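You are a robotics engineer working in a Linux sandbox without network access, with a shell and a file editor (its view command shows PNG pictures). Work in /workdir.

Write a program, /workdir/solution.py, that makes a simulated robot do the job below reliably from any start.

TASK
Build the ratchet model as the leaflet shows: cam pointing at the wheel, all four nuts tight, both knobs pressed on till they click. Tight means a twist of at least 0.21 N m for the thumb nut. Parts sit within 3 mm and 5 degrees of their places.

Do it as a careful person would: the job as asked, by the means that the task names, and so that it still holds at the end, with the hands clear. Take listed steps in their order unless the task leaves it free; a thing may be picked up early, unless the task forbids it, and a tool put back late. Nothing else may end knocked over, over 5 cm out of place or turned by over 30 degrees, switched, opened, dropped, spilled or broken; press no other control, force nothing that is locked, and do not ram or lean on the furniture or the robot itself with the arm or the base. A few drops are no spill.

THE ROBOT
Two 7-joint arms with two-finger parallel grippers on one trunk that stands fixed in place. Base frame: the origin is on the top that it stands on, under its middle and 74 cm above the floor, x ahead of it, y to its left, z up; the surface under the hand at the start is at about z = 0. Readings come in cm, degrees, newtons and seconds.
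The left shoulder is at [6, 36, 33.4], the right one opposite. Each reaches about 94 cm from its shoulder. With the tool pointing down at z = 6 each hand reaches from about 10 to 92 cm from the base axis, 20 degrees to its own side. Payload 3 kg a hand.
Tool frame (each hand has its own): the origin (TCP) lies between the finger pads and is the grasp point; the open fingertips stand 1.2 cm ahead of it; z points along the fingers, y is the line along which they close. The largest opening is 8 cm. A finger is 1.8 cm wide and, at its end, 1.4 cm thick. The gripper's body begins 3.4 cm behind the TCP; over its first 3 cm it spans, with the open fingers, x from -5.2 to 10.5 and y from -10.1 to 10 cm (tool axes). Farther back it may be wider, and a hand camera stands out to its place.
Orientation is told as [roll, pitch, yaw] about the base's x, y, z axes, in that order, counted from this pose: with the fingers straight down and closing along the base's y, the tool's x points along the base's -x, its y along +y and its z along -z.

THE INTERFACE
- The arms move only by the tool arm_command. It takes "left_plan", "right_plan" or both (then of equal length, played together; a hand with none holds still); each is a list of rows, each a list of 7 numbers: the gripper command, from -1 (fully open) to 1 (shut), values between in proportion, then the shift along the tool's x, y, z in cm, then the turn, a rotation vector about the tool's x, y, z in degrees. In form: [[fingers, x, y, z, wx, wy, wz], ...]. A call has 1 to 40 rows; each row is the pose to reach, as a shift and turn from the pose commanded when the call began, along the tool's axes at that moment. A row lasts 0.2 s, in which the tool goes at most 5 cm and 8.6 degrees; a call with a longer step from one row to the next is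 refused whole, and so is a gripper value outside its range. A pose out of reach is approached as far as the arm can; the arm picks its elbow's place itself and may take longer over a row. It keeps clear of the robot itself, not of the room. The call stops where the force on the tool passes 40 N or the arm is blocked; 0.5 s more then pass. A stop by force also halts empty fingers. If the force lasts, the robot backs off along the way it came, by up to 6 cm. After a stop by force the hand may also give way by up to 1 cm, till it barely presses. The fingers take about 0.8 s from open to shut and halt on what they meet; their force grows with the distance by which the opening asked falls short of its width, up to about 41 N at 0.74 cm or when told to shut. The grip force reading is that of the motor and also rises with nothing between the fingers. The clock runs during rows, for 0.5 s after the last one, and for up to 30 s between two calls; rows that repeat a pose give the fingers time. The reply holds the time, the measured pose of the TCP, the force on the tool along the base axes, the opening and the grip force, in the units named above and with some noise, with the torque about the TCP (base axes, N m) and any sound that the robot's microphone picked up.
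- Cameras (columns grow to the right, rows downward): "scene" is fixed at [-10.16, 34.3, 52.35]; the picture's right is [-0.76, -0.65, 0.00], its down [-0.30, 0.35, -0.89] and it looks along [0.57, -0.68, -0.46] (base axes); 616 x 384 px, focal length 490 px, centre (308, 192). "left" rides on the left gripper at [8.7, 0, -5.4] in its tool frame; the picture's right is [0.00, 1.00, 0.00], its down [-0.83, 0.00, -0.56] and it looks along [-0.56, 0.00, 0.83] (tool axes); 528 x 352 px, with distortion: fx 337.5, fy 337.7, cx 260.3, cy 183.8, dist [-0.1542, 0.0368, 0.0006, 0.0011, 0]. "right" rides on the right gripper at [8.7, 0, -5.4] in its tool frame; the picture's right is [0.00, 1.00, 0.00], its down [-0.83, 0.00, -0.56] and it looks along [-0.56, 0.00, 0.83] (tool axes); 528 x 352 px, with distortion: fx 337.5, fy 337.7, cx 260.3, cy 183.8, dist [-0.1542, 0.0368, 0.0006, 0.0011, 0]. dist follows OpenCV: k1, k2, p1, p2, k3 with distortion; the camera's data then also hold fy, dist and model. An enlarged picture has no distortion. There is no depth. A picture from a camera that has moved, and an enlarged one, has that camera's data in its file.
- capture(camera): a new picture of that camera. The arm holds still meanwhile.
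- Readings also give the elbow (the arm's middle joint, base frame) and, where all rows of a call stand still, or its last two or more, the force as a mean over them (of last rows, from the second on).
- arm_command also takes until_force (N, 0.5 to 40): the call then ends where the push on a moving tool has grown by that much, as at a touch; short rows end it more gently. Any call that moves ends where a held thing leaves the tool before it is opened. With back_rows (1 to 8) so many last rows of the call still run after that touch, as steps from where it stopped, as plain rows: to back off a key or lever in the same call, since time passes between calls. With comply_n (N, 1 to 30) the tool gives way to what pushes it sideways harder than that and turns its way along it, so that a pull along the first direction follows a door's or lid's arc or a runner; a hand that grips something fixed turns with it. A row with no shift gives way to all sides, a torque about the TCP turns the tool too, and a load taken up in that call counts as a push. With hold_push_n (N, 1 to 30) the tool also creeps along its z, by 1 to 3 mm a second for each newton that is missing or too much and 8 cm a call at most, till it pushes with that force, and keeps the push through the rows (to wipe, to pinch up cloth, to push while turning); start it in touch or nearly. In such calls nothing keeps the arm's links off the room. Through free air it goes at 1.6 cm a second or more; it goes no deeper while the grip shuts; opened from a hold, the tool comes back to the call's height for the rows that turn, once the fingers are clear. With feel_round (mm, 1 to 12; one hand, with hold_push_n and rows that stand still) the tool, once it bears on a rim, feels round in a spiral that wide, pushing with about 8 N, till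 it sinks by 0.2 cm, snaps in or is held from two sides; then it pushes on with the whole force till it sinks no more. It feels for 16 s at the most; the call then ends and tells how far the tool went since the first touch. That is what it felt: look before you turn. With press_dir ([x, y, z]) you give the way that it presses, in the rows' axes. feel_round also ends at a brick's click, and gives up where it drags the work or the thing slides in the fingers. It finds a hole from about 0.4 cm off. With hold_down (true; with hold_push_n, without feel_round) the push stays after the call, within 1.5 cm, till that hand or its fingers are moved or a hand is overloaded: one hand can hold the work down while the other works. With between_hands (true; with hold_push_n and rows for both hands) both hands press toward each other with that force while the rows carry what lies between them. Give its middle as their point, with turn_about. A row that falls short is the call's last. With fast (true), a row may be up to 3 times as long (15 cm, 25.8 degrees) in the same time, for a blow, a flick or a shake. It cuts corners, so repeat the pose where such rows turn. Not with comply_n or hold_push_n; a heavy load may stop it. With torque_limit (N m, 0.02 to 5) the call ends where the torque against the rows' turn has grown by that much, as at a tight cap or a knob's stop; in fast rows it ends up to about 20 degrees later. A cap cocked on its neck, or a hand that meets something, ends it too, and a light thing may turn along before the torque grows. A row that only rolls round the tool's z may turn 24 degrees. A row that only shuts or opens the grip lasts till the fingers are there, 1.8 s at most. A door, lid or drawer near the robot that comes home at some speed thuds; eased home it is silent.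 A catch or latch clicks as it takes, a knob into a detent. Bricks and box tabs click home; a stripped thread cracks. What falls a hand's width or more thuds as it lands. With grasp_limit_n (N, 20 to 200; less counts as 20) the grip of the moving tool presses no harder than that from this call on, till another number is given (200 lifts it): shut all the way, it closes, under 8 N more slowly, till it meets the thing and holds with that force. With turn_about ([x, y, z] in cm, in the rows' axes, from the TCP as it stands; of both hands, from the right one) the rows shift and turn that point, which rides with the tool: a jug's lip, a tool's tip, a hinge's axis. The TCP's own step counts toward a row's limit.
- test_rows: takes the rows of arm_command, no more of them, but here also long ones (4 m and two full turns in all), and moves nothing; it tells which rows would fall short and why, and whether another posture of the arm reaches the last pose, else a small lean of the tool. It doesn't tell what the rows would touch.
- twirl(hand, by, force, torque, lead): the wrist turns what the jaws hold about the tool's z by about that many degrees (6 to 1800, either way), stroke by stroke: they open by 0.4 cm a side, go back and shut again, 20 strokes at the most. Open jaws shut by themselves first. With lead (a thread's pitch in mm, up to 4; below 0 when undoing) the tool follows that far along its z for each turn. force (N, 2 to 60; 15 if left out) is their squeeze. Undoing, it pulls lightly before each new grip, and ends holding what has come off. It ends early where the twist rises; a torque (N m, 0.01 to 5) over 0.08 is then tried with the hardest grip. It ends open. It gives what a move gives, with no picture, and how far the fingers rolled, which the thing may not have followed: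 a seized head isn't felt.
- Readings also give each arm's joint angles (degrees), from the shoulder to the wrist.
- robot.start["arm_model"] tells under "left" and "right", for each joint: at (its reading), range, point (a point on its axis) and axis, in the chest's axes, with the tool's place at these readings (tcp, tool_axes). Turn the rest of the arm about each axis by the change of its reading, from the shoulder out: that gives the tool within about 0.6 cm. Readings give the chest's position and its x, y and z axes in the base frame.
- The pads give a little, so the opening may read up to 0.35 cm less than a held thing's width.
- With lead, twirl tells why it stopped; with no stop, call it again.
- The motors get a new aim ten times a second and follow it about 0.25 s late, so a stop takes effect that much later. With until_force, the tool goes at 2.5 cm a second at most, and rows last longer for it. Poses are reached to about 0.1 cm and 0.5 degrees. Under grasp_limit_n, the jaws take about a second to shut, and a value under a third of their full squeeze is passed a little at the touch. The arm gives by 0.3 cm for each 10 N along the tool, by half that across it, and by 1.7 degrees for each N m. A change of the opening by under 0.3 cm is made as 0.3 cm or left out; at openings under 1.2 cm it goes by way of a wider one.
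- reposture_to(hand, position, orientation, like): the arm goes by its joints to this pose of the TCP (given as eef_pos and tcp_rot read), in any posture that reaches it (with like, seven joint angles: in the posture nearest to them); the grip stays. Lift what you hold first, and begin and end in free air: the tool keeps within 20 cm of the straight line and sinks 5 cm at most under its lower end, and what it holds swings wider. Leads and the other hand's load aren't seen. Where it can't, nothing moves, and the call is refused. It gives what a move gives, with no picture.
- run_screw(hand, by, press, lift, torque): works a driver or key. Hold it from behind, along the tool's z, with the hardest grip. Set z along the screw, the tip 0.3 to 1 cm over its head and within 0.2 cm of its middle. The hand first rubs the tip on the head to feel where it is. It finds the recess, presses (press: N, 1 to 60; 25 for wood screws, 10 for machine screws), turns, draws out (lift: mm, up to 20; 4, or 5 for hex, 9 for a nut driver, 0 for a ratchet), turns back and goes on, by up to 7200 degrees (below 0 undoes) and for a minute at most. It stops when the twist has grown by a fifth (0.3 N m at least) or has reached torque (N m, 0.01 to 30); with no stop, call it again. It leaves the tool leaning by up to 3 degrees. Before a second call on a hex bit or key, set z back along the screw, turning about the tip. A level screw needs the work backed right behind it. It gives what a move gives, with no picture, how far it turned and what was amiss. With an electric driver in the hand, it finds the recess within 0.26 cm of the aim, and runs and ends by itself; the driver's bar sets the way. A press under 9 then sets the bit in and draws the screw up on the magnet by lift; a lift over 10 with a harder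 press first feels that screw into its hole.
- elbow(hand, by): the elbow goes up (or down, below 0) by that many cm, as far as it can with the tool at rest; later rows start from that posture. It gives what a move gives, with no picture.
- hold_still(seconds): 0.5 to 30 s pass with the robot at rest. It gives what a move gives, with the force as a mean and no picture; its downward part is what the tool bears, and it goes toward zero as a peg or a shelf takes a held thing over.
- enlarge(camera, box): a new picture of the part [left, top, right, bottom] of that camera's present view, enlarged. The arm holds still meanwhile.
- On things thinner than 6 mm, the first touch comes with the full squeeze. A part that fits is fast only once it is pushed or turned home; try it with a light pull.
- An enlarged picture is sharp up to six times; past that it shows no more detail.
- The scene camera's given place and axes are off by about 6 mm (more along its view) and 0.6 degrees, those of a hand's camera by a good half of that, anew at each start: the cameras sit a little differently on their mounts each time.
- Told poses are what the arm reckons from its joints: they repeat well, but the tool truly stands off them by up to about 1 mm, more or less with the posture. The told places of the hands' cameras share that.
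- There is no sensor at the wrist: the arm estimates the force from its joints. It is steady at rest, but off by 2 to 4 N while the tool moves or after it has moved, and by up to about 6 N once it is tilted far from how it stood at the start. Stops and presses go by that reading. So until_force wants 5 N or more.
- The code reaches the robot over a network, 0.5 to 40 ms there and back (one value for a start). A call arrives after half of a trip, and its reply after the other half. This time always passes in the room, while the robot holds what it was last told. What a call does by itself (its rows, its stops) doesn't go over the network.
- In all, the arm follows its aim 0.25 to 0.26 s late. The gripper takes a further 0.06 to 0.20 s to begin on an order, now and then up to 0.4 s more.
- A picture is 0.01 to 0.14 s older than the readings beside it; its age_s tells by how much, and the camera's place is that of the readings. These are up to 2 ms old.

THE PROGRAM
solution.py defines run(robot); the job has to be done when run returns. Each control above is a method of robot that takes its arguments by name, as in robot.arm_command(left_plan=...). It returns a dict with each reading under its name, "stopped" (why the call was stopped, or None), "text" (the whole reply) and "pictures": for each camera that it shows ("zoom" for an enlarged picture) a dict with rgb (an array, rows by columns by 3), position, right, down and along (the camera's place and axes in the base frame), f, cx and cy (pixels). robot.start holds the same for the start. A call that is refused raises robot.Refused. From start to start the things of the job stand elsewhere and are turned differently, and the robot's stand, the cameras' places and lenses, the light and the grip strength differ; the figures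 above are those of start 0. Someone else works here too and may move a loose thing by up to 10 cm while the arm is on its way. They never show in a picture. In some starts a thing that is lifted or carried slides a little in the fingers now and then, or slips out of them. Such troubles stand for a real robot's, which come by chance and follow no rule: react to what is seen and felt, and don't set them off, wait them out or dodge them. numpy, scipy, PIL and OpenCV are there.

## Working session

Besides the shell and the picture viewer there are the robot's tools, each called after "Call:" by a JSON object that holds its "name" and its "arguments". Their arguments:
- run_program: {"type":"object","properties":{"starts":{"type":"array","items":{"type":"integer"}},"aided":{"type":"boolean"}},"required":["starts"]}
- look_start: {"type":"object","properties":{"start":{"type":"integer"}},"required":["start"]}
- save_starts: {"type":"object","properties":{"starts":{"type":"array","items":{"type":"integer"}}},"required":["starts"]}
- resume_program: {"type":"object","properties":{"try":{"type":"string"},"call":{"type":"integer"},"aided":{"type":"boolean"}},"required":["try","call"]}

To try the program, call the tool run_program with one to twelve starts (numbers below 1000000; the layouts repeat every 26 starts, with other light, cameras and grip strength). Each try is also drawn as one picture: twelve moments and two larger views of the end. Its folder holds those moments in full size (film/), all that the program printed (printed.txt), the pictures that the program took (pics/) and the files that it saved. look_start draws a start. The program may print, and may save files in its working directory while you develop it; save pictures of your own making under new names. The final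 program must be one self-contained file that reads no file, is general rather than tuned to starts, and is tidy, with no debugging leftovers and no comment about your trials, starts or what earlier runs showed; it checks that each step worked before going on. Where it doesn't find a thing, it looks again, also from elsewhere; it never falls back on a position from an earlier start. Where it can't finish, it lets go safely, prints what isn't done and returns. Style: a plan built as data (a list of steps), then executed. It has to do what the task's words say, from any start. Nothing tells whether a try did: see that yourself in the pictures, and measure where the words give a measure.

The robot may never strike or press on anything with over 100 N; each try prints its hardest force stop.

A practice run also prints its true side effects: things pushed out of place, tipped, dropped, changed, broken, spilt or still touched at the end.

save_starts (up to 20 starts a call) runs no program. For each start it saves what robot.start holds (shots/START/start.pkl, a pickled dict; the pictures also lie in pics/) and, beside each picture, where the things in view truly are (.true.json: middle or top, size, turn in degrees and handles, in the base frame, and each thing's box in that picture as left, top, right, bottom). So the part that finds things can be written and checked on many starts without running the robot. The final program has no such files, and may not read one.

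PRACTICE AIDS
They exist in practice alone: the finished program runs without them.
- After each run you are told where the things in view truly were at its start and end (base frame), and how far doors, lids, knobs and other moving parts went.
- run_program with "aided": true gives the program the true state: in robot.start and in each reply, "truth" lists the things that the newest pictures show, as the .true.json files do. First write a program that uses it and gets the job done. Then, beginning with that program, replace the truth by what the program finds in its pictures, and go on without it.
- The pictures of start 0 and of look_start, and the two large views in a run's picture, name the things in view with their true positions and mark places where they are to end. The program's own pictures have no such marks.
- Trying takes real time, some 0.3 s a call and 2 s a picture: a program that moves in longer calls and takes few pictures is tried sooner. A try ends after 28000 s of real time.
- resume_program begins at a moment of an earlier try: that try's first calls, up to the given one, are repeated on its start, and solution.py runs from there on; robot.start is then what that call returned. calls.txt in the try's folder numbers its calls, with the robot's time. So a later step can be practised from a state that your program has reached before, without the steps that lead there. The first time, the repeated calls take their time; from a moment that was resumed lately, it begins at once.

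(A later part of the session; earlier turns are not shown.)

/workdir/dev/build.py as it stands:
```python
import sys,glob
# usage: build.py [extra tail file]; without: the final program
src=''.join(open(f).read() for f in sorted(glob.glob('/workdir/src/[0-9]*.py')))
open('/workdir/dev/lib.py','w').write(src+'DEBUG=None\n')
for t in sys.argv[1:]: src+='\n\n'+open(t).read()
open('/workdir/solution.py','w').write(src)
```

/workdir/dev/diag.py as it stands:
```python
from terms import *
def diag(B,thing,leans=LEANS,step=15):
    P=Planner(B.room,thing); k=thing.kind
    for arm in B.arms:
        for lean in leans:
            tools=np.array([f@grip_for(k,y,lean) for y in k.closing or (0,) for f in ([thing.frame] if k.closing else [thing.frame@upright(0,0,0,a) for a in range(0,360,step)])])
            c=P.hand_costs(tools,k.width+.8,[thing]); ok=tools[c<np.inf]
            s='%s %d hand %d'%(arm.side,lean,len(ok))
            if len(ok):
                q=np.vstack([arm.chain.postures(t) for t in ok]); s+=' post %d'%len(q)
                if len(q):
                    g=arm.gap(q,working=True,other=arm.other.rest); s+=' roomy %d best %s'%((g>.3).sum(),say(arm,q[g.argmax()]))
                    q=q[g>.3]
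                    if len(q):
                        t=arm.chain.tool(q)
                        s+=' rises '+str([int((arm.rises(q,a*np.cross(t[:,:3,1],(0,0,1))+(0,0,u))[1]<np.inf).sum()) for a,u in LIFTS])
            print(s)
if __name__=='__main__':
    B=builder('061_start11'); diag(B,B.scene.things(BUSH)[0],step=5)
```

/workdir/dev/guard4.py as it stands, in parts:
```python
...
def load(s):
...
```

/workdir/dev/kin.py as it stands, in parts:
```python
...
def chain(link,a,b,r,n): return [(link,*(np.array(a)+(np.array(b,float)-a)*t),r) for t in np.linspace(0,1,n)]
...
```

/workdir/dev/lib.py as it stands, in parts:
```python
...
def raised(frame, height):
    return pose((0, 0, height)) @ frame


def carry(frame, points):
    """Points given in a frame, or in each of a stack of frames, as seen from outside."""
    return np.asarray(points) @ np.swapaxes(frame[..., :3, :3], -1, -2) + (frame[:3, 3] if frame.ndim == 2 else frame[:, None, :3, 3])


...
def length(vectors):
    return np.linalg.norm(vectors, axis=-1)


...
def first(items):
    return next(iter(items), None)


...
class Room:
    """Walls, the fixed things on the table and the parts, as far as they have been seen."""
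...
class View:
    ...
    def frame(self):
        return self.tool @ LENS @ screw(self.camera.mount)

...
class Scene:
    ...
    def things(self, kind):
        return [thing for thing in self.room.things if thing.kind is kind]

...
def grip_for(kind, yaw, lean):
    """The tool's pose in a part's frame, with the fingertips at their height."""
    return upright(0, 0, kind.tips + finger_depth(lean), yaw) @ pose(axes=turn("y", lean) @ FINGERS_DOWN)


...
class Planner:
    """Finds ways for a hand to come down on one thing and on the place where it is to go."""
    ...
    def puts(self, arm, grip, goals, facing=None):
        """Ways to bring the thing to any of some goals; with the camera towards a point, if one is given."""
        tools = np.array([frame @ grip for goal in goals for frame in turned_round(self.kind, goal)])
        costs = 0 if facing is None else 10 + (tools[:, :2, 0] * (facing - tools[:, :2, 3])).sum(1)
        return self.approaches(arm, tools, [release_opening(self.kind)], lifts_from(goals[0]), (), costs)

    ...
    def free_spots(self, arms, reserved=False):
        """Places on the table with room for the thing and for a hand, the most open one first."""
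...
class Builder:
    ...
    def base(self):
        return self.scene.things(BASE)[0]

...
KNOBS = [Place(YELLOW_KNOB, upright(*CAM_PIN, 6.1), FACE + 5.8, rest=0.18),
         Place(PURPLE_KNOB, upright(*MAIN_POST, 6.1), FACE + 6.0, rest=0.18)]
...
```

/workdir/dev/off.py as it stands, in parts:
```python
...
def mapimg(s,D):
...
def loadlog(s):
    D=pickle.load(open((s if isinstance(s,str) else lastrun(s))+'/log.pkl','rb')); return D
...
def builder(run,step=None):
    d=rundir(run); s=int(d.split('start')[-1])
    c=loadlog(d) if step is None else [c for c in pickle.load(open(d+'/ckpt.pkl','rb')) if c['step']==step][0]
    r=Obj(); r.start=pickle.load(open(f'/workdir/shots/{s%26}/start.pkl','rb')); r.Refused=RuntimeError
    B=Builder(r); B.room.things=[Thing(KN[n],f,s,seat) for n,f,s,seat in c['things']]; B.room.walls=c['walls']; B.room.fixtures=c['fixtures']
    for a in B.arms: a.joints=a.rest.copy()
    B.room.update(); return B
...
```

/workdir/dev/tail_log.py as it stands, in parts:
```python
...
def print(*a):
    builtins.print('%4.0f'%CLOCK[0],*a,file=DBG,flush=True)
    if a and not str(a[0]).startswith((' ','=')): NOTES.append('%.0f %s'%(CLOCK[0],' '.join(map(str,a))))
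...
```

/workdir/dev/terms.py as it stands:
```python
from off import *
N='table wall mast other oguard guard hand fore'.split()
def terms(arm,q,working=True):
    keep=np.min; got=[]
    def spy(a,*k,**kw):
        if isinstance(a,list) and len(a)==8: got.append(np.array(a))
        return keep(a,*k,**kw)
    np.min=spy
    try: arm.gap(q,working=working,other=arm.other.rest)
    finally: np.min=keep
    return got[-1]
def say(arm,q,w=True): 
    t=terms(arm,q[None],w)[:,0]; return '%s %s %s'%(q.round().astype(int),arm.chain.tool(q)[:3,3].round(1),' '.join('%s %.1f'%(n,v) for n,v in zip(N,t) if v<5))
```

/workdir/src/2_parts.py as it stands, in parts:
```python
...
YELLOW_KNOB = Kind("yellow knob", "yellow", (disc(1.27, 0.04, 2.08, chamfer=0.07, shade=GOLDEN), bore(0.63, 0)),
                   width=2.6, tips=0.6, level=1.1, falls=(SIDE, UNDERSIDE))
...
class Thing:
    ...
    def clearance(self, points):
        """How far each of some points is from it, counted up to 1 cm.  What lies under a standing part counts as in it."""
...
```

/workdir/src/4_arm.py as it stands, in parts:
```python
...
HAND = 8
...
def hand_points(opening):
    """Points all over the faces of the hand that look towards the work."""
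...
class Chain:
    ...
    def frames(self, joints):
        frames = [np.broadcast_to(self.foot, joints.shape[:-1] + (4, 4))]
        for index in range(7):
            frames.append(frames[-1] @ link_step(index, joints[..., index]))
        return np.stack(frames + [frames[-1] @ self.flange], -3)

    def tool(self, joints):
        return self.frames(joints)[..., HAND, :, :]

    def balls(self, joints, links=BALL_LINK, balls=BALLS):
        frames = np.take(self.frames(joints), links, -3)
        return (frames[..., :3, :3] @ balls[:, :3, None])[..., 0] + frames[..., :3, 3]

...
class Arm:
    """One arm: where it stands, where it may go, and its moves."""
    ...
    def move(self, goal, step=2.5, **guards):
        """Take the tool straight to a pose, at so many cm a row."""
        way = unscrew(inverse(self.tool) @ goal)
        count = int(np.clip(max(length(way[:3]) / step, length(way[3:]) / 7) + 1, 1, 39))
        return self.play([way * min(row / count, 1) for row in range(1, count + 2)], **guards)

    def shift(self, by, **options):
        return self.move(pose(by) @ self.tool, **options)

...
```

```bash
cd /workdir; f(){ grep -v "REF\|STOP\| base base\| hold \|placed" runs/065_start$1/dbg.txt | awk "\$1>=$2 && \$1<=$3" | cut -c1-165; }; f 44 1955 2090 | head -20; grep "take \|base turned" runs/065_start44/dbg.txt | cut -c1-120; cat src/6_fitting_b.py
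```

```text
1974    twists 0.100 [ 0.14  0.01 -0.06  0.03  0.11 -0.01  0.08 -0.04  0.12  0.13  0.17  0.16  0.13  0.06  0.1   0.06  0.17  0.3   0.17  0.18]
1978    nut home [-0.04  0.01  0.02]
1979 == step 24 put the yellow knob on its shaft
1979 put the yellow knob on its shaft: no way was found to bring the yellow knob to its place
2014    236 findbase base [  36.03  -37.79    0.01 -104.  ] d [ 0.   -0.05  0.1   0.  ] 0.87/0.33 T [36.0, -37.7, 3.7] -104.0 t0
2014 put the yellow knob on its shaft: no way was found to bring the yellow knob to its place
2047    237 findbase base [  36.03  -37.79    0.02 -103.99] d [-0.   -0.    0.01  0.01] 0.87/0.33 T [36.0, -37.7, 3.7] -104.0 t0
2047 put the yellow knob on its shaft: no way was found to bring the yellow knob to its place
2080    238 findbase base [  36.03  -37.79    0.02 -104.01] d [ 0.    0.   -0.   -0.02] 0.88/0.33 T [36.0, -37.7, 3.7] -104.0 t0
2080 put the yellow knob on its shaft: no way was found to bring the yellow knob to its place
  80   take yellow knob right lean 0 lift [ 0.   0.  10.5] cost 12/8 
 103   take purple knob right lean -12 lift [ 0.   0.  10.5] cost 28/12 
 140   take yellow knob right lean 0 lift [ 0.   0.  10.5] cost 22/12 
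 209    base turned -6.0 more than thought
 212   take bush right lean 52 lift [ 2.65 -1.41 10.5 ] cost 83/49 
 228   take bush right lean 52 lift [ 0.   0.  10.5] cost 75/52 
 256   take red pawl right lean 0 lift [ 0.   0.  10.5] cost 26/17 
 304   take bush right lean 53 lift [ 0.   0.  10.5] cost 103/21 ROUGH
 391   take bush right lean 12 lift [ 0.   0.  10.5] cost 49/42 
 441   take wheel right lean 12 lift [ 0.   0.  10.5] cost 34/25 
 484   take green pawl right lean 0 lift [ 5.07  3.2  10.5 ] cost 29/31 
 524   take red pawl right lean 12 lift [ 0.   0.  10.5] cost 20/35 
 576   take cam right lean 12 lift [ 0.   0.  10.5] cost 28/25 
 624   take spring block left lean -30 lift [ 5.08  3.2  10.5 ] cost 67/32 
 700   take spring block right lean -12 lift [ 0.   0.  10.5] cost 28/40 
 760   take spring block left lean 0 lift [ 0.   0.  10.5] cost 30/30 
 809   take spacer right lean 0 lift [ 0.   0.  10.5] cost 16/29 
 856   take spacer right lean 12 lift [ 0.   0.  10.5] cost 25/72 
 909   take spacer right lean 0 lift [ 0.   0.  10.5] cost 17/35 
 956   take spacer right lean 0 lift [ 0.   0.  10.5] cost 23/38 
 996   take cover right lean 0 lift [ 0.   0.  10.5] cost 29/43 
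1068    base turned -2.0 more than thought
1071   take thumb nut right lean 0 lift [ 0.   0.  10.5] cost 19/18 
1236   take thumb nut right lean 0 lift [ 0.   0.  10.5] cost 14/42 
1268   take thumb nut right lean 0 lift [ 0.   0.  10.5] cost 25/44 
1483   take thumb nut right lean 0 lift [ 0.   0.  10.5] cost 35/31 
1691   take thumb nut right lean 0 lift [ 0.   0.  10.5] cost 35/38 


# ---------------------------------------------------------------- finding a part that has fallen

ANYHOW, AT_REST = (0.5, 0.5, 0.5, 15, 15, 15), (0.5, 0.5, 0.5, 0, 0, 15)


class Outlines:
    """The directions of the edges and the colour in one view, in cells of a millimetre at some distance."""

    def __init__(self, view, kind, point, others):
        self.view, self.kind = view, kind
        self.scale = min(length(point - view.frame[:3, 3]) / view.focal / 0.1, 1)
        colour, unknown = view.coloured(kind.colour), view.unblocked.copy()
        for other, prism in ((other, prism) for other in others for prism in other.kind.prisms):
            corners = view.project(carry(other.frame, prism.corners()))
            if other.kind.colour == kind.colour and prism.own:
                fill(colour, corners, 0.4 * (other.kind is WHEEL))
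            if prism.radius < 2 and length(prism.outline - prism.outline[0]).max() < 7 and prism.high > prism.low:
                fill(unknown, corners, 0.3)
            cv2.polylines(unknown, [cv2.convexHull(np.int32(corners.clip(-9999, 9999)))], True, 0.3, int(3 / self.scale))
        layers = np.dstack([view.tones, colour, unknown * view.unblocked]) * np.float32([1, 1.5, 1.5, 1, 1])
        layers = np.dstack([cv2.resize(layer, None, fx=self.scale, fy=self.scale, interpolation=cv2.INTER_AREA)
                            for layer in np.moveaxis(layers, -1, 0)])
        down, across = np.gradient(layers[..., :3], axis=(0, 1))
        slopes = np.dstack([(across ** 2 - down ** 2).sum(-1), 2 * (across * down).sum(-1), (across ** 2 + down ** 2).sum(-1)])
        slopes = cv2.GaussianBlur(slopes, (0, 0), 0.9)
        field = np.dstack([slopes[..., :2] / (slopes[..., 2:] + 4e-4), layers[..., 3] - 0.6]) * layers[..., 4:]
        self.half = int(14 * length(kind.corners - kind.centre).max())
        self.field = cv2.copyMakeBorder(field, *[self.half] * 4, cv2.BORDER_CONSTANT)

    def cells(self, points):
        return (self.view.project(points) + 0.5) * self.scale - 0.5

    def scores(self, frame):
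        """How well the part, as it shows in this pose, fits with its centre at each cell."""
        points, directions, _ = edge_points(self.kind, carry(inverse(frame), self.view.frame[:3, 3]))
        cells, middle = self.cells(carry(frame, points)), self.cells(carry(frame, self.kind.centre))
        along = self.cells(carry(frame, points + 0.01 * directions)) - cells
        angles, weights = 2 * np.arctan2(along[:, 1], along[:, 0]), (10 * length(along)).clip(0, 1) / 100
        template = np.zeros((2 * self.half + 1, 2 * self.half + 1, 3), np.float32)
        columns, rows = np.rint(cells - middle + self.half).clip(0, 2 * self.half).astype(int).T
        np.add.at(template[..., :2], (rows, columns), -np.c_[np.cos(angles), np.sin(angles)] * weights[:, None])
        faces = np.zeros(template.shape[:2], np.float32)
        for prism in (prism for prism in self.kind.prisms if prism.own):
            fill(faces, self.cells(carry(frame, prism.corners())) - middle + self.half, 1)
        template[..., 2] = faces * 0.7 * weights.sum() / max(faces.sum(), 1)
        return cv2.matchTemplate(self.field, template, cv2.TM_CCORR) - 0.4 * weights.sum()


def lying_poses(kind, centre, step):
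    """The poses in which a part may lie with its centre at a point, rest by rest."""
    return [[upright(*centre, yaw) @ rest for yaw in range(0, 360, step if kind.closing or abs(rest[2, 2]) < 0.5 else 360)]
            for rest in kind.rests]


def glimpses(kind, view, others):
    """The places in a view that look most like the part, each as a match taken to lie a little over the table."""
    aim = view.on_level(view.size / 2, 2.0)
    outlines, matches = Outlines(view, kind, aim, others), []
    for frames in lying_poses(kind, aim, 15):
        scores = np.array([outlines.scores(frame) for frame in frames])
        best = scores.max(0)
        peaks = np.argwhere((best == ndimage.maximum_filter(best, 25)) & (best > -0.1))
        for row, column in sorted(peaks, key=lambda peak: -best[tuple(peak)])[:20]:
            centre = view.on_level(np.array([column + 0.5, row + 0.5]) / outlines.scale - 0.5, aim[2])
            match = refine(kind, pose(centre - aim) @ frames[scores[:, row, column].argmax()], [view], others, ANYHOW)
            match.score = best[row, column] + match.support
            matches.append(match)
    return matches


def examine(kind, views, eye, point, others):
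    """Fit a part that lies anyhow, at any height, near the line of sight from a place to a point."""
    matches = []
    sight = point + (np.arange(0.3, 9, 0.12)[:, None] - point[2]) * (eye - point) / (eye - point)[2]
    centres = (sight[:, None, None] + grid((-1.5, -1.5), 0.1, (31, 31), 0)).reshape(-1, 3)
    fields = [Outlines(view, kind, point, ()) for view in views]
    cells = [np.rint(field.cells(centres)).clip(0, field.view.size * field.scale - 1.5).astype(int).T for field in fields]

    def rated(frame):
        scores = np.mean([field.scores(frame)[rows, columns] for field, (columns, rows) in zip(fields, cells)], 0)
        return scores.max(), pose(centres[scores.argmax()] - carry(frame, kind.centre)) @ frame

    def best_of(frames):
        return max(map(rated, frames), key=lambda pair: pair[0])[1]

    def fit(start, slack, credit):
        match = refine(kind, start, views, others, slack, (0.4, 0.25, 0.15, 0.1, 0.1))
        match.score = match.count * (match.support - 0.4 + credit)
        return match

    for frames in lying_poses(kind, point, 12):
        start = best_of(frames)
        opposite = [frame for frame in frames if np.trace(frame[:3, :3].T @ start[:3, :3]) < 0]
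        for start in [start] + [best_of(opposite) for _ in opposite[:1]]:
            matches.append(fit(start, AT_REST, 0.04))
            for step in (20, 12, 7):
                tilts = [np.zeros(3)] + [step * turn("z", heading)[0] for heading in range(0, 360, 60)]
                start = best_of(nudged(start, np.r_[0, 0, 0, tilt], pose(carry(start, kind.centre))) for tilt in tilts)
            matches.append(fit(start, ANYHOW, 0))
    best = max(matches, key=lambda match: match.score)
    flipped = nudged(best.frame, (0, 0, 0, 0, 180, 0) if kind is BLOCK else (0, 0, 0, 180, 0, 0), best.frame @ pose(kind.centre))
    if kind.reversible:
        best.frame = max(best.frame, flipped, key=lambda frame: frame[2, 2])
    elif kind in (GREEN_PAWL, RED_PAWL):
        best.frame = max(best.frame, flipped, key=lambda frame: tip_support(kind, frame, views, others))
    return best


def tip_support(kind, frame, views, others):
    """How well the edges at a pawl's tip are met: only there does it differ from itself upside down."""
    found = [find_edges(view, kind, frame, others, 0.25) for view in views]
    misses = np.concatenate([np.where(edges.strong, edges.misses(frame), 1)[edges.points[:, 0] < -5.05] for edges in found])
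    return np.exp(-(misses / 0.06) ** 2).sum() / max(len(misses), 1)
```

```bash
cd /workdir/dev; export OMP_NUM_THREADS=1 OPENBLAS_NUM_THREADS=1; cat > _a.py <<'E'
from diag import *
B=builder('065_start44',24)
for t in B.room.things:
    if t.seat is None: print(t.kind.name,t.frame[:3,3].round(1),round(t.support,2))
print(B.room.walls)
th=B.scene.things(YELLOW_KNOB)[0]; P=Planner(B.room,th)
print([s.round(1) for s in P.free_spots(B.arms)])
diag(B,th,leans=(0,24,-22))
goal=B.base.frame@KNOBS[0].seat
for arm in B.arms: print(first(P.puts(arm,grip_for(YELLOW_KNOB,0,0),[goal])) is not None)
D=loadlog('/workdir/runs/065_start44'); cv2.imwrite('/workdir/v/m.png',cv2.resize(mapimg(44,D),None,fx=1.6,fy=1.6))
E
python3 _a.py
```

```text
purple knob [ 30.2 -63.5   0. ] 0.65
base [ 36.  -37.7  -0.1] 1.0
yellow knob [ 44.3 -33.6   0. ] 0.95
[(array([0., 1.]), np.float64(-77.7)), (array([-1.,  0.]), -68)]
[array([ 36.5, -14.8,   0. ]), array([ 28.5, -14.2,   0. ]), array([ 21.8, -19. ,   0. ]), array([33. , -7.5,  0. ]), array([41. , -7.2,  0. ]), array([ 21., -11.,   0.])]
right 0 hand 0
right 24 hand 0
right -22 hand 0
left 0 hand 0
left 24 hand 0
left -22 hand 0
True
False
```

View /workdir/runs/065_start44/film.png

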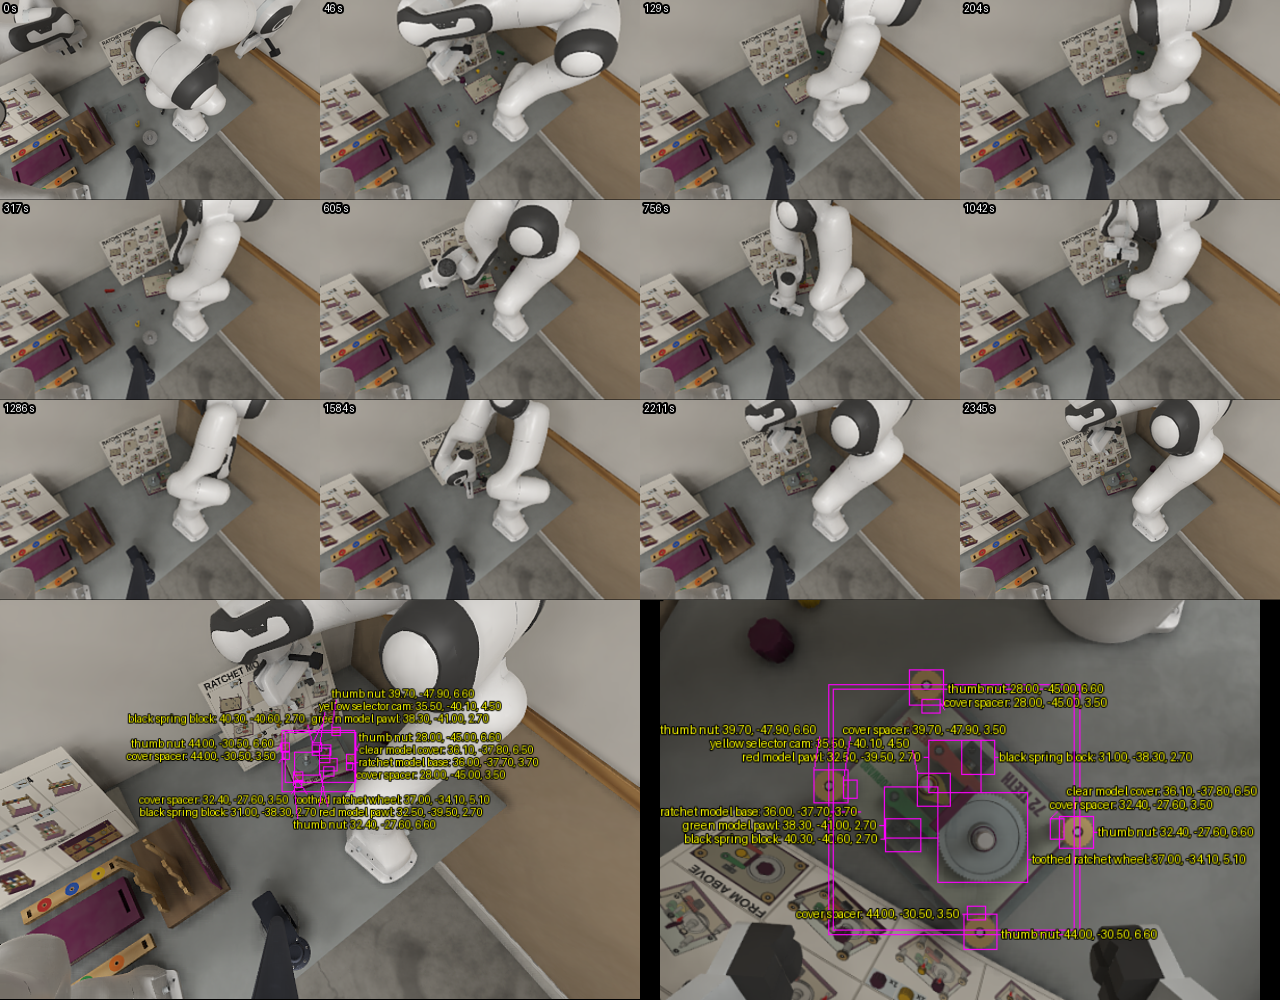

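```bash
cd /workdir; f(){ grep -v "REF\|STOP\| hold \|placed" runs/065_start$1/dbg.txt | awk "\$1>=$2 && \$1<=$3" | cut -c1-165; }; f 44 78 300 | head -60; f 44 1030 1070; cd dev; python3 - <<'E'
import pickle
for c in pickle.load(open('/workdir/runs/065_start44/ckpt.pkl','rb'))[:16]:
    print(c['step'],[(n[:3],f[:2,3].round(1).tolist()) for n,f,s,seat in c['things'] if 'knob' in n or n=='base'])
E
```

```text
  80 == step 1 make room for the works
  80   take yellow knob right lean 0 lift [ 0.   0.  10.5] cost 12/8 
  87    54 hover yellow knob [ 43.24 -42.32  -0.    -8.01] d [-0.12  0.04 -0.   -0.81] 0.95/1.00 
  92    55 grasp yellow knob [ 43.47 -42.47  -0.    -7.19] d [ 0.23 -0.15  0.    0.  ] 0.00/0.74 
  96    width 0.0 29.3
  96 make room for the works: the yellow knob is not between the fingers
 103    56 identify yellow knob [ 44.26 -33.64  -0.    -1.66] d [ 0.01 -0.17 -0.   -1.66] 0.95/1.00 
 103    57 identify wheel [ 43.59 -39.47   0.     0.01] d [0.75 1.2  0.   0.01] 0.04/0.88 T [7.9, -11.6, 2.5] -177.0 t0
 103    58 identify wheel [ 42.14 -45.04  -0.     0.  ] d [-0.7   0.63 -0.    0.  ] 0.04/0.88 T [7.9, -11.6, 2.5] -177.0 t0
 103   take purple knob right lean -12 lift [ 0.   0.  10.5] cost 28/12 
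 112    60 hover purple knob [ 42.92 -29.24  -0.01  -8.81] d [-0.08  0.11 -0.01  0.28] 0.81/1.00 
 117    61 grasp purple knob [ 42.97 -29.24  -0.03 -12.49] d [ 0.05 -0.01 -0.02 -3.4 ] 0.76/0.71 
 121    width 3.56 37.8
 140   take yellow knob right lean 0 lift [ 0.   0.  10.5] cost 22/12 
 148    62 hover yellow knob [ 44.24 -33.63  -0.     2.95] d [-0.02  0.01 -0.    4.61] 0.89/1.00 
 153    63 grasp yellow knob [ 44.24 -33.59  -0.01  -5.66] d [ 0.    0.04 -0.01 -3.99] 0.82/0.78 
 156    width 2.49 37.7
 181    64 base base [ 29.93 -36.85  -0.01 -92.48] d [-0.04 -0.03 -0.01  0.03] 1.00/0.78 T [30.0, -36.8, 3.7] -93.0 t0
 193    drawn [ -2.1   2.7 -13.2] 1.18 [2.5 0.1 0.5]
 197    drawn [ -1.    1.8 -15.5] 1.19 [5.  0.1 0.5]
 209    65 findbase base [  33.91  -36.57    0.05 -111.59] d [-0.24  0.16  0.05 -5.73] 1.00/0.31 T [33.9, -36.5, 3.7] -112.0 t0
 209    base turned -6.0 more than thought
 212 == step 2 put the bush on the main post
 212   take bush right lean 52 lift [ 2.65 -1.41 10.5 ] cost 83/49 
 217    66 hover bush [ 14.47 -44.4   -0.     6.66] d [-0.19  0.06 -0.    4.63] 0.97/0.93 T [14.5, -44.4, 0.5] 23.0 t0
 222    blocked [ 0.44 -0.2   1.76] [-1.2  0.3  1.2] lowest 1.90
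 222 put the bush on the main post: the bush is not where it was
 228    67 identify bush [ 14.55 -44.44  -0.    -2.01] d [ 0.07  0.11 -0.   -2.01] 1.00/0.94 T [14.5, -44.4, 0.5] 23.0 t0
 228    68 identify wheel [ 19.55 -34.27   0.     0.  ] d [-0.72  0.08  0.    0.  ] 0.00/1.00 T [7.9, -11.6, 2.5] -177.0 t0
 228   take bush right lean 52 lift [ 0.   0.  10.5] cost 75/52 
 234    69 hover bush [ 14.52 -44.36   0.    -2.3 ] d [-0.03  0.08  0.   -0.29] 0.99/0.93 T [14.5, -44.4, 0.5] 23.0 t0
 239    blocked [-0.04  0.06  3.35] [-1.6  0.   2.2] lowest 3.52
 239 put the bush on the main post: the bush is not where it was
 256    70 inspect bush [ 14.53 -44.42  -0.05  -2.02] d [-0.   -0.02 -2.05 -2.02] 0.95/1.00 T [14.5, -44.4, 0.5] 23.0 t0
 256   take red pawl right lean 0 lift [ 0.   0.  10.5] cost 26/17 
 274    71 hover red pawl [ 15.42 -59.84  -0.01 124.89] d [-0.13  0.05 -0.01  0.16] 0.88/1.00 T [16.7, -61.7, 1.1] 126.0 t0
 279    72 grasp red pawl [ 15.44 -59.9   -0.02 125.03] d [ 0.02 -0.06 -0.    0.14] 0.96/1.00 T [16.7, -61.7, 1.1] 126.0 t0
 282    width 1.9 37.6
1033    183 base base [  33.83  -36.59   -0.02 -111.59] d [ 0.01 -0.01 -0.01 -0.03] 1.00/0.80 T [33.9, -36.5, 3.7] -112.0 t0
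1041    185 base base [  33.86  -36.59   -0.03 -111.6 ] d [ 0.02  0.01 -0.01 -0.01] 1.00/0.87 T [33.9, -36.5, 3.7] -112.0 t0
1042 == step 15 make room for the nuts
1048    187 base base [  33.86  -36.56   -0.   -111.53] d [0.   0.02 0.03 0.06] 1.00/0.34 T [33.9, -36.5, 3.7] -112.0 t0
1060    drawn [ -2.1   5.9 -15.6] 0.74 [ 3.7 -0.9  0.3]
1068    188 findbase base [  36.02  -37.97    0.03 -102.41] d [ 0.47  0.22  0.03 -2.4 ] 0.93/0.31 T [36.0, -37.9, 3.7] -102.0 t0
1068    base turned -2.0 more than thought
1 [('yel', [43.4, -42.4]), ('pur', [43.0, -29.3]), ('bas', [30.0, -36.8])]
2 [('pur', [30.2, -63.5]), ('bas', [33.9, -36.6]), ('yel', [23.8, -63.3])]
3 [('pur', [30.2, -63.5]), ('bas', [33.8, -36.5]), ('yel', [23.8, -63.3])]
4 [('pur', [30.2, -63.5]), ('bas', [33.9, -36.5]), ('yel', [23.8, -63.3])]
5 [('pur', [30.2, -63.5]), ('bas', [33.8, -36.6]), ('yel', [23.8, -63.3])]
6 [('pur', [30.2, -63.5]), ('bas', [33.8, -36.6]), ('yel', [23.8, -63.3])]
7 [('pur', [30.2, -63.5]), ('bas', [33.8, -36.5]), ('yel', [23.8, -63.3])]
8 [('pur', [30.2, -63.5]), ('bas', [33.9, -36.5]), ('yel', [44.3, -33.6])]
9 [('pur', [30.2, -63.5]), ('bas', [33.9, -36.5]), ('yel', [44.3, -33.6])]
10 [('pur', [30.2, -63.5]), ('bas', [33.9, -36.5]), ('yel', [44.3, -33.6])]
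11 [('pur', [30.2, -63.5]), ('bas', [33.9, -36.6]), ('yel', [44.3, -33.6])]
12 [('pur', [30.2, -63.5]), ('bas', [33.8, -36.6]), ('yel', [44.3, -33.6])]
13 [('pur', [30.2, -63.5]), ('bas', [33.8, -36.5]), ('yel', [44.3, -33.6])]
14 [('pur', [30.2, -63.5]), ('bas', [33.9, -36.6]), ('yel', [44.3, -33.6])]
15 [('pur', [30.2, -63.5]), ('bas', [33.9, -36.6]), ('yel', [44.3, -33.6])]
16 [('pur', [30.2, -63.5]), ('bas', [36.0, -38.0]), ('yel', [44.3, -33.6])]
```

```bash
cd /workdir; grep -h "blocked" runs/065_*/dbg.txt | cut -c1-100; grep -n "" runs/065_start44/calls.txt | awk -F'[ :]+' '{print}' | grep -n "until_force" | head -0; sed -n 1,3p runs/065_start44/calls.txt | cut -c1-200; awk '{t=$2+0} {print}' runs/065_start44/calls.txt | grep -E " 2(1[7-9]|2[0-2]|3[4-9])\.[0-9] " | cut -c1-220
```

```text
 115    blocked [ 0.53 -0.11  2.03] [ 3.3 -3.2 -3.5] lowest 2.17
 132    blocked [ 4.12 -0.8   4.3 ] [ 1.8 -2.3 -1.6] lowest 4.47
 353    blocked [-0.01 -0.04  3.68] [-3.2  1.2  4.3] lowest 4.05
 222    blocked [ 0.44 -0.2   1.76] [-1.2  0.3  1.2] lowest 1.90
 239    blocked [-0.04  0.06  3.35] [-1.6  0.   2.2] lowest 3.52
 321    blocked [ 0.05 -0.    1.98] [ 0.5 -0.4  1. ] lowest 2.12
 164    blocked [-0.02  0.06  1.52] [-0.6  0.8  6.1] lowest 2.20
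1 2.3 s arm_command
2 4.4 s reposture_to
3 7.3 s reposture_to
200 218.1 s arm_command
201 221.6 s arm_command
202 222.5 s arm_command
215 234.4 s hold_still
216 234.4 s enlarge
217 235.6 s arm_command
218 238.3 s arm_command
219 239.3 s arm_command
```

```bash
cd /workdir; f(){ grep -v " base base\| hold \|placed" runs/065_start$1/dbg.txt | awk "\$1>=$2 && \$1<=$3" | cut -c1-175 | uniq; }; f 37 75 135;  f 37 280 295; f 37 625 660 | grep -v REF; echo; f 39 225 245 | grep -v REF; f 39 625 700 | grep -v REF; echo; f 43 305 325| grep -v REF; f 34 415 450 | grep -v REF
```

```text
  85    24 hover spring block [  18.87  -26.27    0.03 -111.23] d [-0.05 -0.01  0.03 -0.32] 0.94/0.79 T [18.5, -26.1, 1.1] -112.0 t0
  90    STOP stopped in row 5 (right hand): the force on the tool passed its limit at 40 N (the readings are from after the
  90    25 grasp spring block [  18.57  -26.52    0.03 -111.23] d [-0.3  -0.25  0.    0.  ] 0.00/0.92 T [21.3, -20.8, 1.1] -113.0 t0
  94    width 0.0 24.0
  94 put the bush on the main post: the spring block is not between the fingers
 104    26 identify spring block [  21.07  -58.88    0.   -179.91] d [  -0.56   -1.04    0.   -179.91] 0.14/0.65 T [34.3, -53.0, 1.1] -86.0 t0
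 104    27 identify spring block [  21.59  -20.91   -0.01 -112.99] d [ -0.24   0.13  -0.01 167.01] 0.97/0.75 T [21.3, -20.8, 1.1] -113.0 t0
 104   take bush right lean 52 lift [ 2.99 -0.17 10.5 ] cost 82/42 
 109    28 hover bush [ 18.03 -31.52  -0.     0.96] d [ -0.02  -0.01  -0.   -10.71] 1.00/0.93 T [18.1, -31.5, 0.5] -69.0 t0
 114    STOP stopped in row 4 (right hand): the force on the tool passed its limit at 40 N (the readings are from after the
 115    STOP stopped in row 1 (right hand): the force on the tool passed its limit at 40 N (the readings are from after the
 115    blocked [ 0.53 -0.11  2.03] [ 3.3 -3.2 -3.5] lowest 2.17
 115 put the bush on the main post: the bush is not where it was
 120    29 identify bush [ 18.05 -31.55  -0.    -1.17] d [-0.12  0.14 -0.   -1.17] 1.00/0.94 T [18.1, -31.5, 0.5] -69.0 t0
 120   take bush right lean 52 lift [ 9.81 -1.94 10.5 ] cost 116/51 
 126    30 hover bush [ 18.02 -31.54  -0.    12.48] d [-0.03  0.01 -0.   13.65] 0.83/1.00 T [18.1, -31.5, 0.5] -69.0 t0
 132    blocked [ 4.12 -0.8   4.3 ] [ 1.8 -2.3 -1.6] lowest 4.47
 132 put the bush on the main post: the bush is not where it was
 289    REF [  38.    0.  -28. -156.   77.  163.   21.] -> [  33.    9.  -51. -169.  138.  183.  -23.] [ 20.3 -50.8   6.8] guard 13.4>1.6 w 3.23
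 290    REF [  30.    4.  -34. -162.  108.  174.   -2.] -> [  33.    9.  -51. -169.  138.  183.  -23.] [ 20.3 -50.8   6.8] guard 8.2>1.6 w 3.23
 292    REF [  35.    7.  -45. -166.  122.  178.  -12.] -> [  33.    9.  -51. -169.  138.  183.  -23.] [ 20.3 -50.8   6.8] guard 3.9>1.6 w 3.23
 293    REF [  36.    8.  -49. -167.  129.  180.  -16.] -> [  33.    9.  -51. -169.  138.  183.  -23.] [ 20.3 -50.8   6.8] guard 2.6>1.6 w 3.23
 293 put the bush on the main post: reposture_to was refused: it found no way there; nothing moved
 628 == step 6 put the cam between the pawls, pointing at the wheel
 628   take cam right lean 0 lift [ 5.09 -3.18 10.5 ] cost 32/46 
 642    80 hover cam [ 14.85  14.77   0.02 -44.41] d [ 0.05 -0.06  0.02 17.59] 0.93/0.45 T [14.5, 15.2, 2.9] -45.0 t0
 642 put the cam between the pawls, pointing at the wheel: the cam stands otherwise than was thought
 647    81 findbase base [ 32.53 -16.99   0.07 -89.82] d [ 0.08 -0.07  0.05  0.02] 1.00/0.31 T [32.5, -17.0, 3.7] -90.0 t0
 647   take cam right lean 0 lift [ 5.23 -2.95 10.5 ] cost 23/50 
 658    86 hover cam [ 14.86  14.78   0.02 -43.65] d [0.01 0.01 0.   0.77] 0.90/0.44 T [14.5, 15.2, 2.9] -45.0 t0

 240    81 hover cam [ 14.91 -16.49  -0.   -23.46] d [   0.     -0.13   -0.   -146.78] 0.78/1.00 T [14.4, -16.3, 2.9] -24.0 t0
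 240 put the cam between the pawls, pointing at the wheel: the cam stands otherwise than was thought
 629    154 grasp cover [ 42.28 -12.99  -0.01 -85.85] d [-0.02 -0.01 -0.01  0.05] 0.74/0.51 T [42.1, -13.0, 1.2] -86.0 t0
 633    width 0.97 27.6
 649    down 1.52 [ 0.4 -0.4 -1.2]
 650    down 1.51 [1.1 1.2 2.4]
 651    down 1.46 [1.3 2.4 1.1]
 652    down 1.55 [-0.7  2.2  2.3]
 652 put the cover on the spacers: the cover does not go onto its post
 677    159 findbase base [ 36.52 -37.44   0.05  42.77] d [-0.03 -0.01  0.06 -0.03] 0.93/0.31 T [36.5, -37.4, 3.7] 43.0 t0
 681    160 identify cover [ 42.1  -12.68   0.03 -86.43] d [ -0.07   0.11   0.03 173.57] 0.71/0.66 T [42.1, -12.9, 1.2] -86.0 t0
 681   take cover right lean 0 lift [ 0.   0.  10.5] cost 22/47 
 692    161 hover cover [ 41.99 -12.85   0.04 -86.32] d [-0.1  -0.17  0.02  0.12] 0.82/1.00 T [42.1, -12.9, 1.2] -86.0 t0
 697    162 grasp cover [ 41.97 -12.84   0.05 -86.41] d [-0.02  0.01  0.   -0.1 ] 0.83/0.52 T [42.1, -12.9, 1.2] -86.0 t0
 700    width 0.97 28.2

 310 == step 6 put the cam between the pawls, pointing at the wheel
 310   take cam right lean 0 lift [ 0.   0.  10.5] cost 24/67 
 321    80 hover cam [ 20.21  -5.41   0.01 -82.78] d [ -0.17  -0.11   0.01 172.15] 0.99/1.00 T [20.1, -4.8, 2.9] -83.0 t0
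 321 put the cam between the pawls, pointing at the wheel: the cam stands otherwise than was thought
 418    118 hover spacer [ 48.02 -43.56   0.01 -19.43] d [ -0.15  -0.13   0.01 -22.57] 0.94/0.95 T [48.0, -43.5, 1.9] -60.0 t0
 424    119 grasp spacer [ 48.03 -43.53   0.02  -4.29] d [ 0.01  0.03  0.   -7.43] 0.20/0.75 T [48.0, -43.5, 1.9] -60.0 t0
 424 put the spacer on stud 2: the spacer is not where it was
 432    120 identify spacer [ 48.04 -43.48   0.    -2.62] d [ 0.12 -0.08  0.   -2.62] 1.00/0.68 T [48.0, -43.5, 1.9] -60.0 t0
 432   take spacer right lean 0 lift [ 0.   0.  10.5] cost 18/31 
 440    121 hover spacer [ 48.03 -43.55   0.    -1.6 ] d [-0.01 -0.07  0.    1.01] 0.95/0.94 T [48.0, -43.5, 1.9] -60.0 t0
 446    122 grasp spacer [ 48.03 -43.56   0.02  -6.14] d [ 0.   -0.01  0.02 -3.53] 0.17/0.75 T [48.0, -43.5, 1.9] -60.0 t0
 446 put the spacer on stud 2: the spacer is not where it was
```

```bash
cd /workdir; for d in runs/065_*; do grep -H -B4 "blocked" $d/dbg.txt | grep "STOP\|blocked\|take" | uniq | sed 's/runs.065_//; s/.dbg.txt//' | cut -c1-150; done; echo; grep -H "40 N" runs/065_*/dbg.txt | uniq | sed 's/runs.065_//; s/.dbg.txt//' | cut -c1-50 | tr '\n' ';'; echo; for s in 50 32 33; do grep -B2 -A1 "40 N" runs/065_start$s/dbg.txt | grep -v "40 N" | cut -c1-90 | head -14; done
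```

```text
start37- 114    STOP stopped in row 4 (right hand): the force on the tool passed its limit at 40 N (the readings are from after the
start37- 115    STOP stopped in row 1 (right hand): the force on the tool passed its limit at 40 N (the readings are from after the
start37: 115    blocked [ 0.53 -0.11  2.03] [ 3.3 -3.2 -3.5] lowest 2.17
start37- 120   take bush right lean 52 lift [ 9.81 -1.94 10.5 ] cost 116/51 
start37: 132    blocked [ 4.12 -0.8   4.3 ] [ 1.8 -2.3 -1.6] lowest 4.47
start40- 324   take red pawl right lean 50 lift [ 0.   0.  10.5] cost 67/17 ROUGH
start40: 353    blocked [-0.01 -0.04  3.68] [-3.2  1.2  4.3] lowest 4.05
start44- 212   take bush right lean 52 lift [ 2.65 -1.41 10.5 ] cost 83/49 
start44: 222    blocked [ 0.44 -0.2   1.76] [-1.2  0.3  1.2] lowest 1.90
start44- 228   take bush right lean 52 lift [ 0.   0.  10.5] cost 75/52 
start44: 239    blocked [-0.04  0.06  3.35] [-1.6  0.   2.2] lowest 3.52
start44- 304   take bush right lean 53 lift [ 0.   0.  10.5] cost 103/21 ROUGH
start44: 321    blocked [ 0.05 -0.    1.98] [ 0.5 -0.4  1. ] lowest 2.12
start49- 148   take green pawl right lean 0 lift [ 0.   0.  10.5] cost 29/16 
start49: 164    blocked [-0.02  0.06  1.52] [-0.6  0.8  6.1] lowest 2.20

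start32:1045    STOP stopped in row 3 (right hand);start32:1240    STOP stopped in row 7 (right hand);start32:1246    STOP stopped in row 4 (right hand);start32:1440    STOP stopped in row 7 (right hand);start33: 713    STOP stopped in row 8 (right hand);start33: 724    STOP stopped in row 1 (right hand);start33:1100    STOP stopped in row 9 (right hand);start33:1107    STOP stopped in row 5 (right hand);start33:1283    STOP stopped in row 7 (right hand);start34: 775    STOP stopped in row 12 (right hand;start34: 782    STOP stopped in row 3 (right hand);start37:  90    STOP stopped in row 5 (right hand);start37: 114    STOP stopped in row 4 (right hand);start37: 115    STOP stopped in row 1 (right hand);start37:1161    STOP stopped in row 7 (right hand);start37:1363    STOP stopped in row 3 (right hand);start39:1501    STOP stopped in row 2 (right hand);start43: 856    STOP stopped in row 5 (right hand);start43: 968    STOP stopped in row 7 (right hand);start43:1149    STOP stopped in row 11 (right hand;start44:1434    STOP stopped in row 13 (right hand;start44:1442    STOP stopped in row 3 (right hand);start49:1150    STOP stopped in row 12 (right hand;start50:1702    STOP stopped in row 2 (right hand);start50:1707    STOP stopped in row 2 (right hand);start50:1713    STOP stopped in row 3 (right hand);start50:1718    STOP stopped in row 3 (right hand);start50:1910    STOP stopped in row 12 (right hand;start50:1917    STOP stopped in row 3 (right hand);
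1683    stroke 233/287 togo 473 z 7.64 [ 6.4 -1.1  4. ] 0.07
1694    stroke 233/287 togo 240 z 7.43 [-0.3  3.2 -0.8] 0.21
1702    stroke 5/287 togo 220 z 7.51 [ 2.6 -2.4  0.5] -0.07
1707    stroke 9/287 togo 200 z 7.51 [2.4 0.  6.1] 0.04
1713    stroke 24/287 togo 176 z 7.53 [ 1.8 -1.7  0.8] 0.2
1718    stroke 13/287 togo 156 z 7.52 [ 0.9 -0.8  1.1] 0.27
--
1889    stroke 280/296 togo 445 z 7.56 [-2.3 -0.4  3.9] 0.08
1900    stroke 280/296 togo 165 z 7.54 [ 2.1 -1.2  4.4] -0.06
1910    stroke 224/296 togo -59 z 7.43 [ 1.7 -0.5  0.1] 0.07
1917    stroke 23/296 togo -82 z 7.51 [-1.4 -3.3  0.4] 0.02
1026    stroke 235/287 togo 470 z 7.58 [-1.1 -0.3  4. ] 0.2
1036    stroke 233/287 togo 237 z 7.53 [-1.  -0.1  0.8] 0.37
1045    stroke 31/287 togo 206 z 7.54 [ 0.8 -0.3 -0.7] 0.02
--
1219    stroke 247/296 togo 638 z 7.64 [-1.7 -0.7  6.1] 0.1
1230    stroke 246/296 togo 392 z 7.56 [-2.2 -0.8  4.5] 0.14
1240    stroke 86/296 togo 306 z 7.55 [ 0.2 -0.3 -0.2] 0.2
1246    stroke 43/296 togo 262 z 7.55 [-1.5  1.3  2. ] 0.44
--
1421    stroke 281/299 togo 431 z 7.62 [-3.2  2.6  4.1] 0.23
1431    stroke 279/299 togo 152 z 7.53 [-5.4  3.   4.4] 0.22
1440    stroke 113/299 togo 38 z 7.54 [-3.  -1.  -0.2] 0.25
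 694    stroke 296/305 togo 336 z 7.59 [-2.4  0.6  4.9] -0.15
 704    stroke 296/305 togo 40 z 7.43 [-5.5  2.2  3.3] -0.1
 713    stroke 133/305 togo -93 z 7.39 [ 0.6 -0.3  1.9] 0.09
 719    stroke 46/305 togo -139 z 7.40 [-0.6 -1.5  0.4] 0.0
 738    twists 0.019 [ 0.02 -0.03  0.07  0.12  0.04  0.07  0.11  0.    0.22  0.16  0.14  0
--
1080    stroke 278/299 togo 454 z 7.60 [-2.  -4.7  5.5] -0.17
1091    stroke 277/299 togo 177 z 7.49 [ 0.5 -1.9  2.5] -0.1
1100    stroke 141/299 togo 36 z 7.47 [-0.7 -2.2  0.4] 0.11
1107    stroke 84/299 togo -48 z 7.45 [0.  0.4 0.3] 0.07
--
1262    stroke 265/299 togo 536 z 7.60 [-2.9  1.7  3.6] 0.01
1273    stroke 264/299 togo 273 z 7.52 [-3.3  1.2  7.4] -0.05
1283    stroke 100/299 togo 172 z 7.44 [-1.1 -1.9  5.2] 0.14
```

```bash
cd /workdir/dev; cat > tail_x.py <<'E'
np.set_printoptions(suppress=True,precision=1,linewidth=200)
def run(robot):
    room=Room(); a=Arm(robot,'right',room); l=Arm(robot,'left',room); a.other,l.other=l,a
    a.fingers=1-2*a.width/8
    goal=raised(a.tool,-10.5)
    a.move(raised(goal,7.9)); print(a.tool[:3,3],a.force,a.joints)
    for k in range(5):
        r=a.move(goal,until_force=8+k); print(a.tool[:3,3],a.force,a.joints,(r['stopped'] or '')[:70])
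        if k==1:
            cv2.imwrite('s.png',robot.enlarge(camera='scene',box=[300,40,500,180])['pictures']['zoom']['rgb'][...,::-1])
        if not r['stopped']: break
    a.move(raised(goal,7))
    for k in range(7):
        r=a.shift((0,0,-1)); print(a.tool[:3,3],a.force,(r['stopped'] or '')[:70])
E
python3 build.py tail_x.py
```

```text
(no output)
```

Call:
{"name": "resume_program", "arguments": {"try": "065_start44", "call": 216}}

```text
start 44: the program ran to its end; ended at 250 s after 15 calls; force stops 3, the hardest at 40 N; side effects: none; picture: runs/066_start44/film.png
truly, at the start (base frame, cm): ratchet model base middle [30.0, -36.8, 3.7], turned -93.0 degrees; wide bronze bush middle [14.5, -44.4, 0.5], turned 23.0 degrees; toothed ratchet wheel middle [7.9, -11.6, 2.5], turned -177.0 degrees; green model pawl middle [47.7, -66.5, 1.1], turned -148.0 degrees; red model pawl middle [16.7, -61.7, 1.1], turned 126.0 degrees; yellow selector cam middle [18.8, -10.3, 2.9], turned 123.0 degrees; black spring block middle [16.6, -26.6, 1.1], turned 122.0 degrees; black spring block middle [15.4, -71.1, 1.1], turned 12.0 degrees; cover spacer middle [26.8, -68.7, 1.9], turned 34.0 degrees; cover spacer middle [36.9, -61.2, 1.9], turned 91.0 degrees; cover spacer middle [22.4, -54.5, 1.9], turned 112.0 degrees; cover spacer middle [42.9, -60.5, 1.9], turned -152.0 degrees; clear model cover middle [34.1, -6.6, 1.2], turned -98.0 degrees; thumb nut middle [38.0, -54.5, 0.8], turned -42.0 degrees; thumb nut middle [31.3, -57.0, 0.8], turned 49.0 degrees; thumb nut middle [35.9, -71.4, 0.8], turned -77.0 degrees
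truly, at the end (base frame, cm): ratchet model base middle [33.9, -36.5, 3.7], turned -112.0 degrees; wide bronze bush middle [14.5, -44.4, 0.5], turned 23.0 degrees; toothed ratchet wheel middle [7.9, -11.6, 2.5], turned -177.0 degrees; yellow selector cam middle [18.8, -10.3, 2.9], turned 123.0 degrees; black spring block middle [16.6, -26.6, 1.1], turned 122.0 degrees; clear model cover middle [34.1, -6.6, 1.2], turned -98.0 degrees; thumb nut middle [38.0, -54.5, 0.8], turned -42.0 degrees; model leaflet middle [57.4, -37.0, 13.3], turned -90.0 degrees
[ 14.6 -44.4   9.6] [-0.2 -0.3  1.8] [  -6.3   -2.6  -40.6 -170.5   -0.9  116.6   46.9]
[ 14.6 -44.4   5.2] [-1.   0.7  2.3] [  -5.5   12.7  -34.9 -168.3   12.7  125.7   36.1] stopped in row 3 (right hand): the force on the tool changed by as muc
[ 14.6 -44.4   5.1] [-1.2  0.   2. ] [  -5.6   12.8  -34.8 -168.3   12.9  125.9   36. ] stopped in row 1 (right hand): the force on the tool changed by as muc
[ 14.5 -44.4   5.1] [-0.3 -0.3  2.1] [  -5.6   13.   -34.7 -168.3   12.9  126.    35.6] stopped in row 1 (right hand): the force on the tool changed by as muc
[ 14.5 -44.5   5.1] [-0.8 -0.6  2.6] [  -5.6   12.9  -34.7 -168.4   12.8  126.3   35.5] stopped in row 1 (right hand): the force on the tool changed by as muc
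[ 14.6 -44.5   5.1] [0.2 0.5 3.5] [  -5.5   12.9  -34.6 -168.3   12.7  126.1   35.6] stopped in row 1 (right hand): the force on the tool changed by as muc
[ 14.6 -44.5   7.6] [ 0.2 -1.7  1.6] 
[ 14.6 -44.4   6.6] [ 0.9 -0.2  2.6] 
[ 14.6 -44.4   5.6] [-0.7 -0.3  1.2] 
[ 14.6 -44.4   5.4] [ 0.  -0.5  0.7] stopped in row 2 (right hand): the force on the tool passed its limit 
[ 14.7 -44.4   4.8] [-1.4  2.3 18.3] 
[ 14.7 -44.4   4.4] [-0.7 -0.6  1.4] stopped in row 2 (right hand): the force on the tool passed its limit 
[ 14.6 -44.3   4.3] [ 0.  -0.4  2.7] stopped in row 2 (right hand): the force on the tool passed its limit
```

```bash
cd /workdir/dev; cat > _a.py <<'E'
from terms import *
B=builder('065_start44',2); arm=B.arms[0]
for q in ([-5.6,12.9,-34.7,-168.4,12.8,126,35.6],):
    q=np.array(q); print(say(arm,q)); F=arm.chain.frames(q); print(F[HAND].round(2)); 
    c=arm.chain.balls(q); 
    for l in range(3,9): 
        k=np.flatnonzero(BALL_LINK==l); print(l,[(c[i].round(0).tolist(),BALLS[i,3]) for i in k][:6])
    p=carry(F[HAND],hand_points(4.2)); 
    for t in B.room.things: 
        g=t.clearance(p).min()
        if g<1: print(t.kind.name,g)
print([(t.kind.name,t.frame[:2,3].round(1).tolist()) for t in B.room.things if length(t.frame[:2,3]-(14.5,-44.4))<22])
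E
python3 _a.py; cp ../runs/066_start44/s.png ../v/s.png
```

```text
[  -6   13  -35 -168   13  126   36] [ 14.5 -44.4   5.1] guard 0.6 hand 4.4
[[ -0.43   0.73  -0.54  14.47]
 [  0.45   0.69   0.58 -44.37]
 [  0.79   0.01  -0.62   5.1 ]
 [  0.     0.     0.     1.  ]]
3 [([11.0, -36.0, 54.0], np.float64(5.8)), ([14.0, -37.0, 57.0], np.float64(5.8)), ([17.0, -37.0, 59.0], np.float64(5.8))]
4 [([23.0, -37.0, 62.0], np.float64(5.9)), ([19.0, -42.0, 63.0], np.float64(5.9)), ([15.0, -47.0, 64.0], np.float64(5.9)), ([20.0, -47.0, 59.0], np.float64(5.8)), ([25.0, -48.0, 53.0], np.float64(5.8))]
5 [([25.0, -49.0, 49.0], np.float64(5.8)), ([27.0, -48.0, 43.0], np.float64(5.8)), ([29.0, -46.0, 39.0], np.float64(3.6)), ([30.0, -46.0, 35.0], np.float64(3.6)), ([30.0, -45.0, 32.0], np.float64(3.6)), ([30.0, -45.0, 29.0], np.float64(3.6))]
6 [([27.0, -58.0, 20.0], np.float64(5.0)), ([25.0, -56.0, 17.0], np.float64(5.0))]
7 [([22.0, -52.0, 14.0], np.float64(4.7)), ([16.0, -56.0, 13.0], np.float64(3.0))]
8 [([13.0, -53.0, 9.0], np.float64(3.5)), ([15.0, -51.0, 9.0], np.float64(3.5)), ([17.0, -49.0, 9.0], np.float64(3.5)), ([19.0, -47.0, 9.0], np.float64(3.5)), ([21.0, -45.0, 9.0], np.float64(3.5)), ([23.0, -43.0, 9.0], np.float64(3.5))]
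base 0.2581037820314851
[('red pawl', [15.6, -59.9]), ('bush', [14.7, -44.5]), ('thumb nut', [31.4, -57.0]), ('thumb nut', [7.7, -61.2]), ('spacer', [22.4, -54.5]), ('base', [33.9, -36.6]), ('spring block', [16.4, -26.9]), ('yellow knob', [23.8, -63.3])]
```

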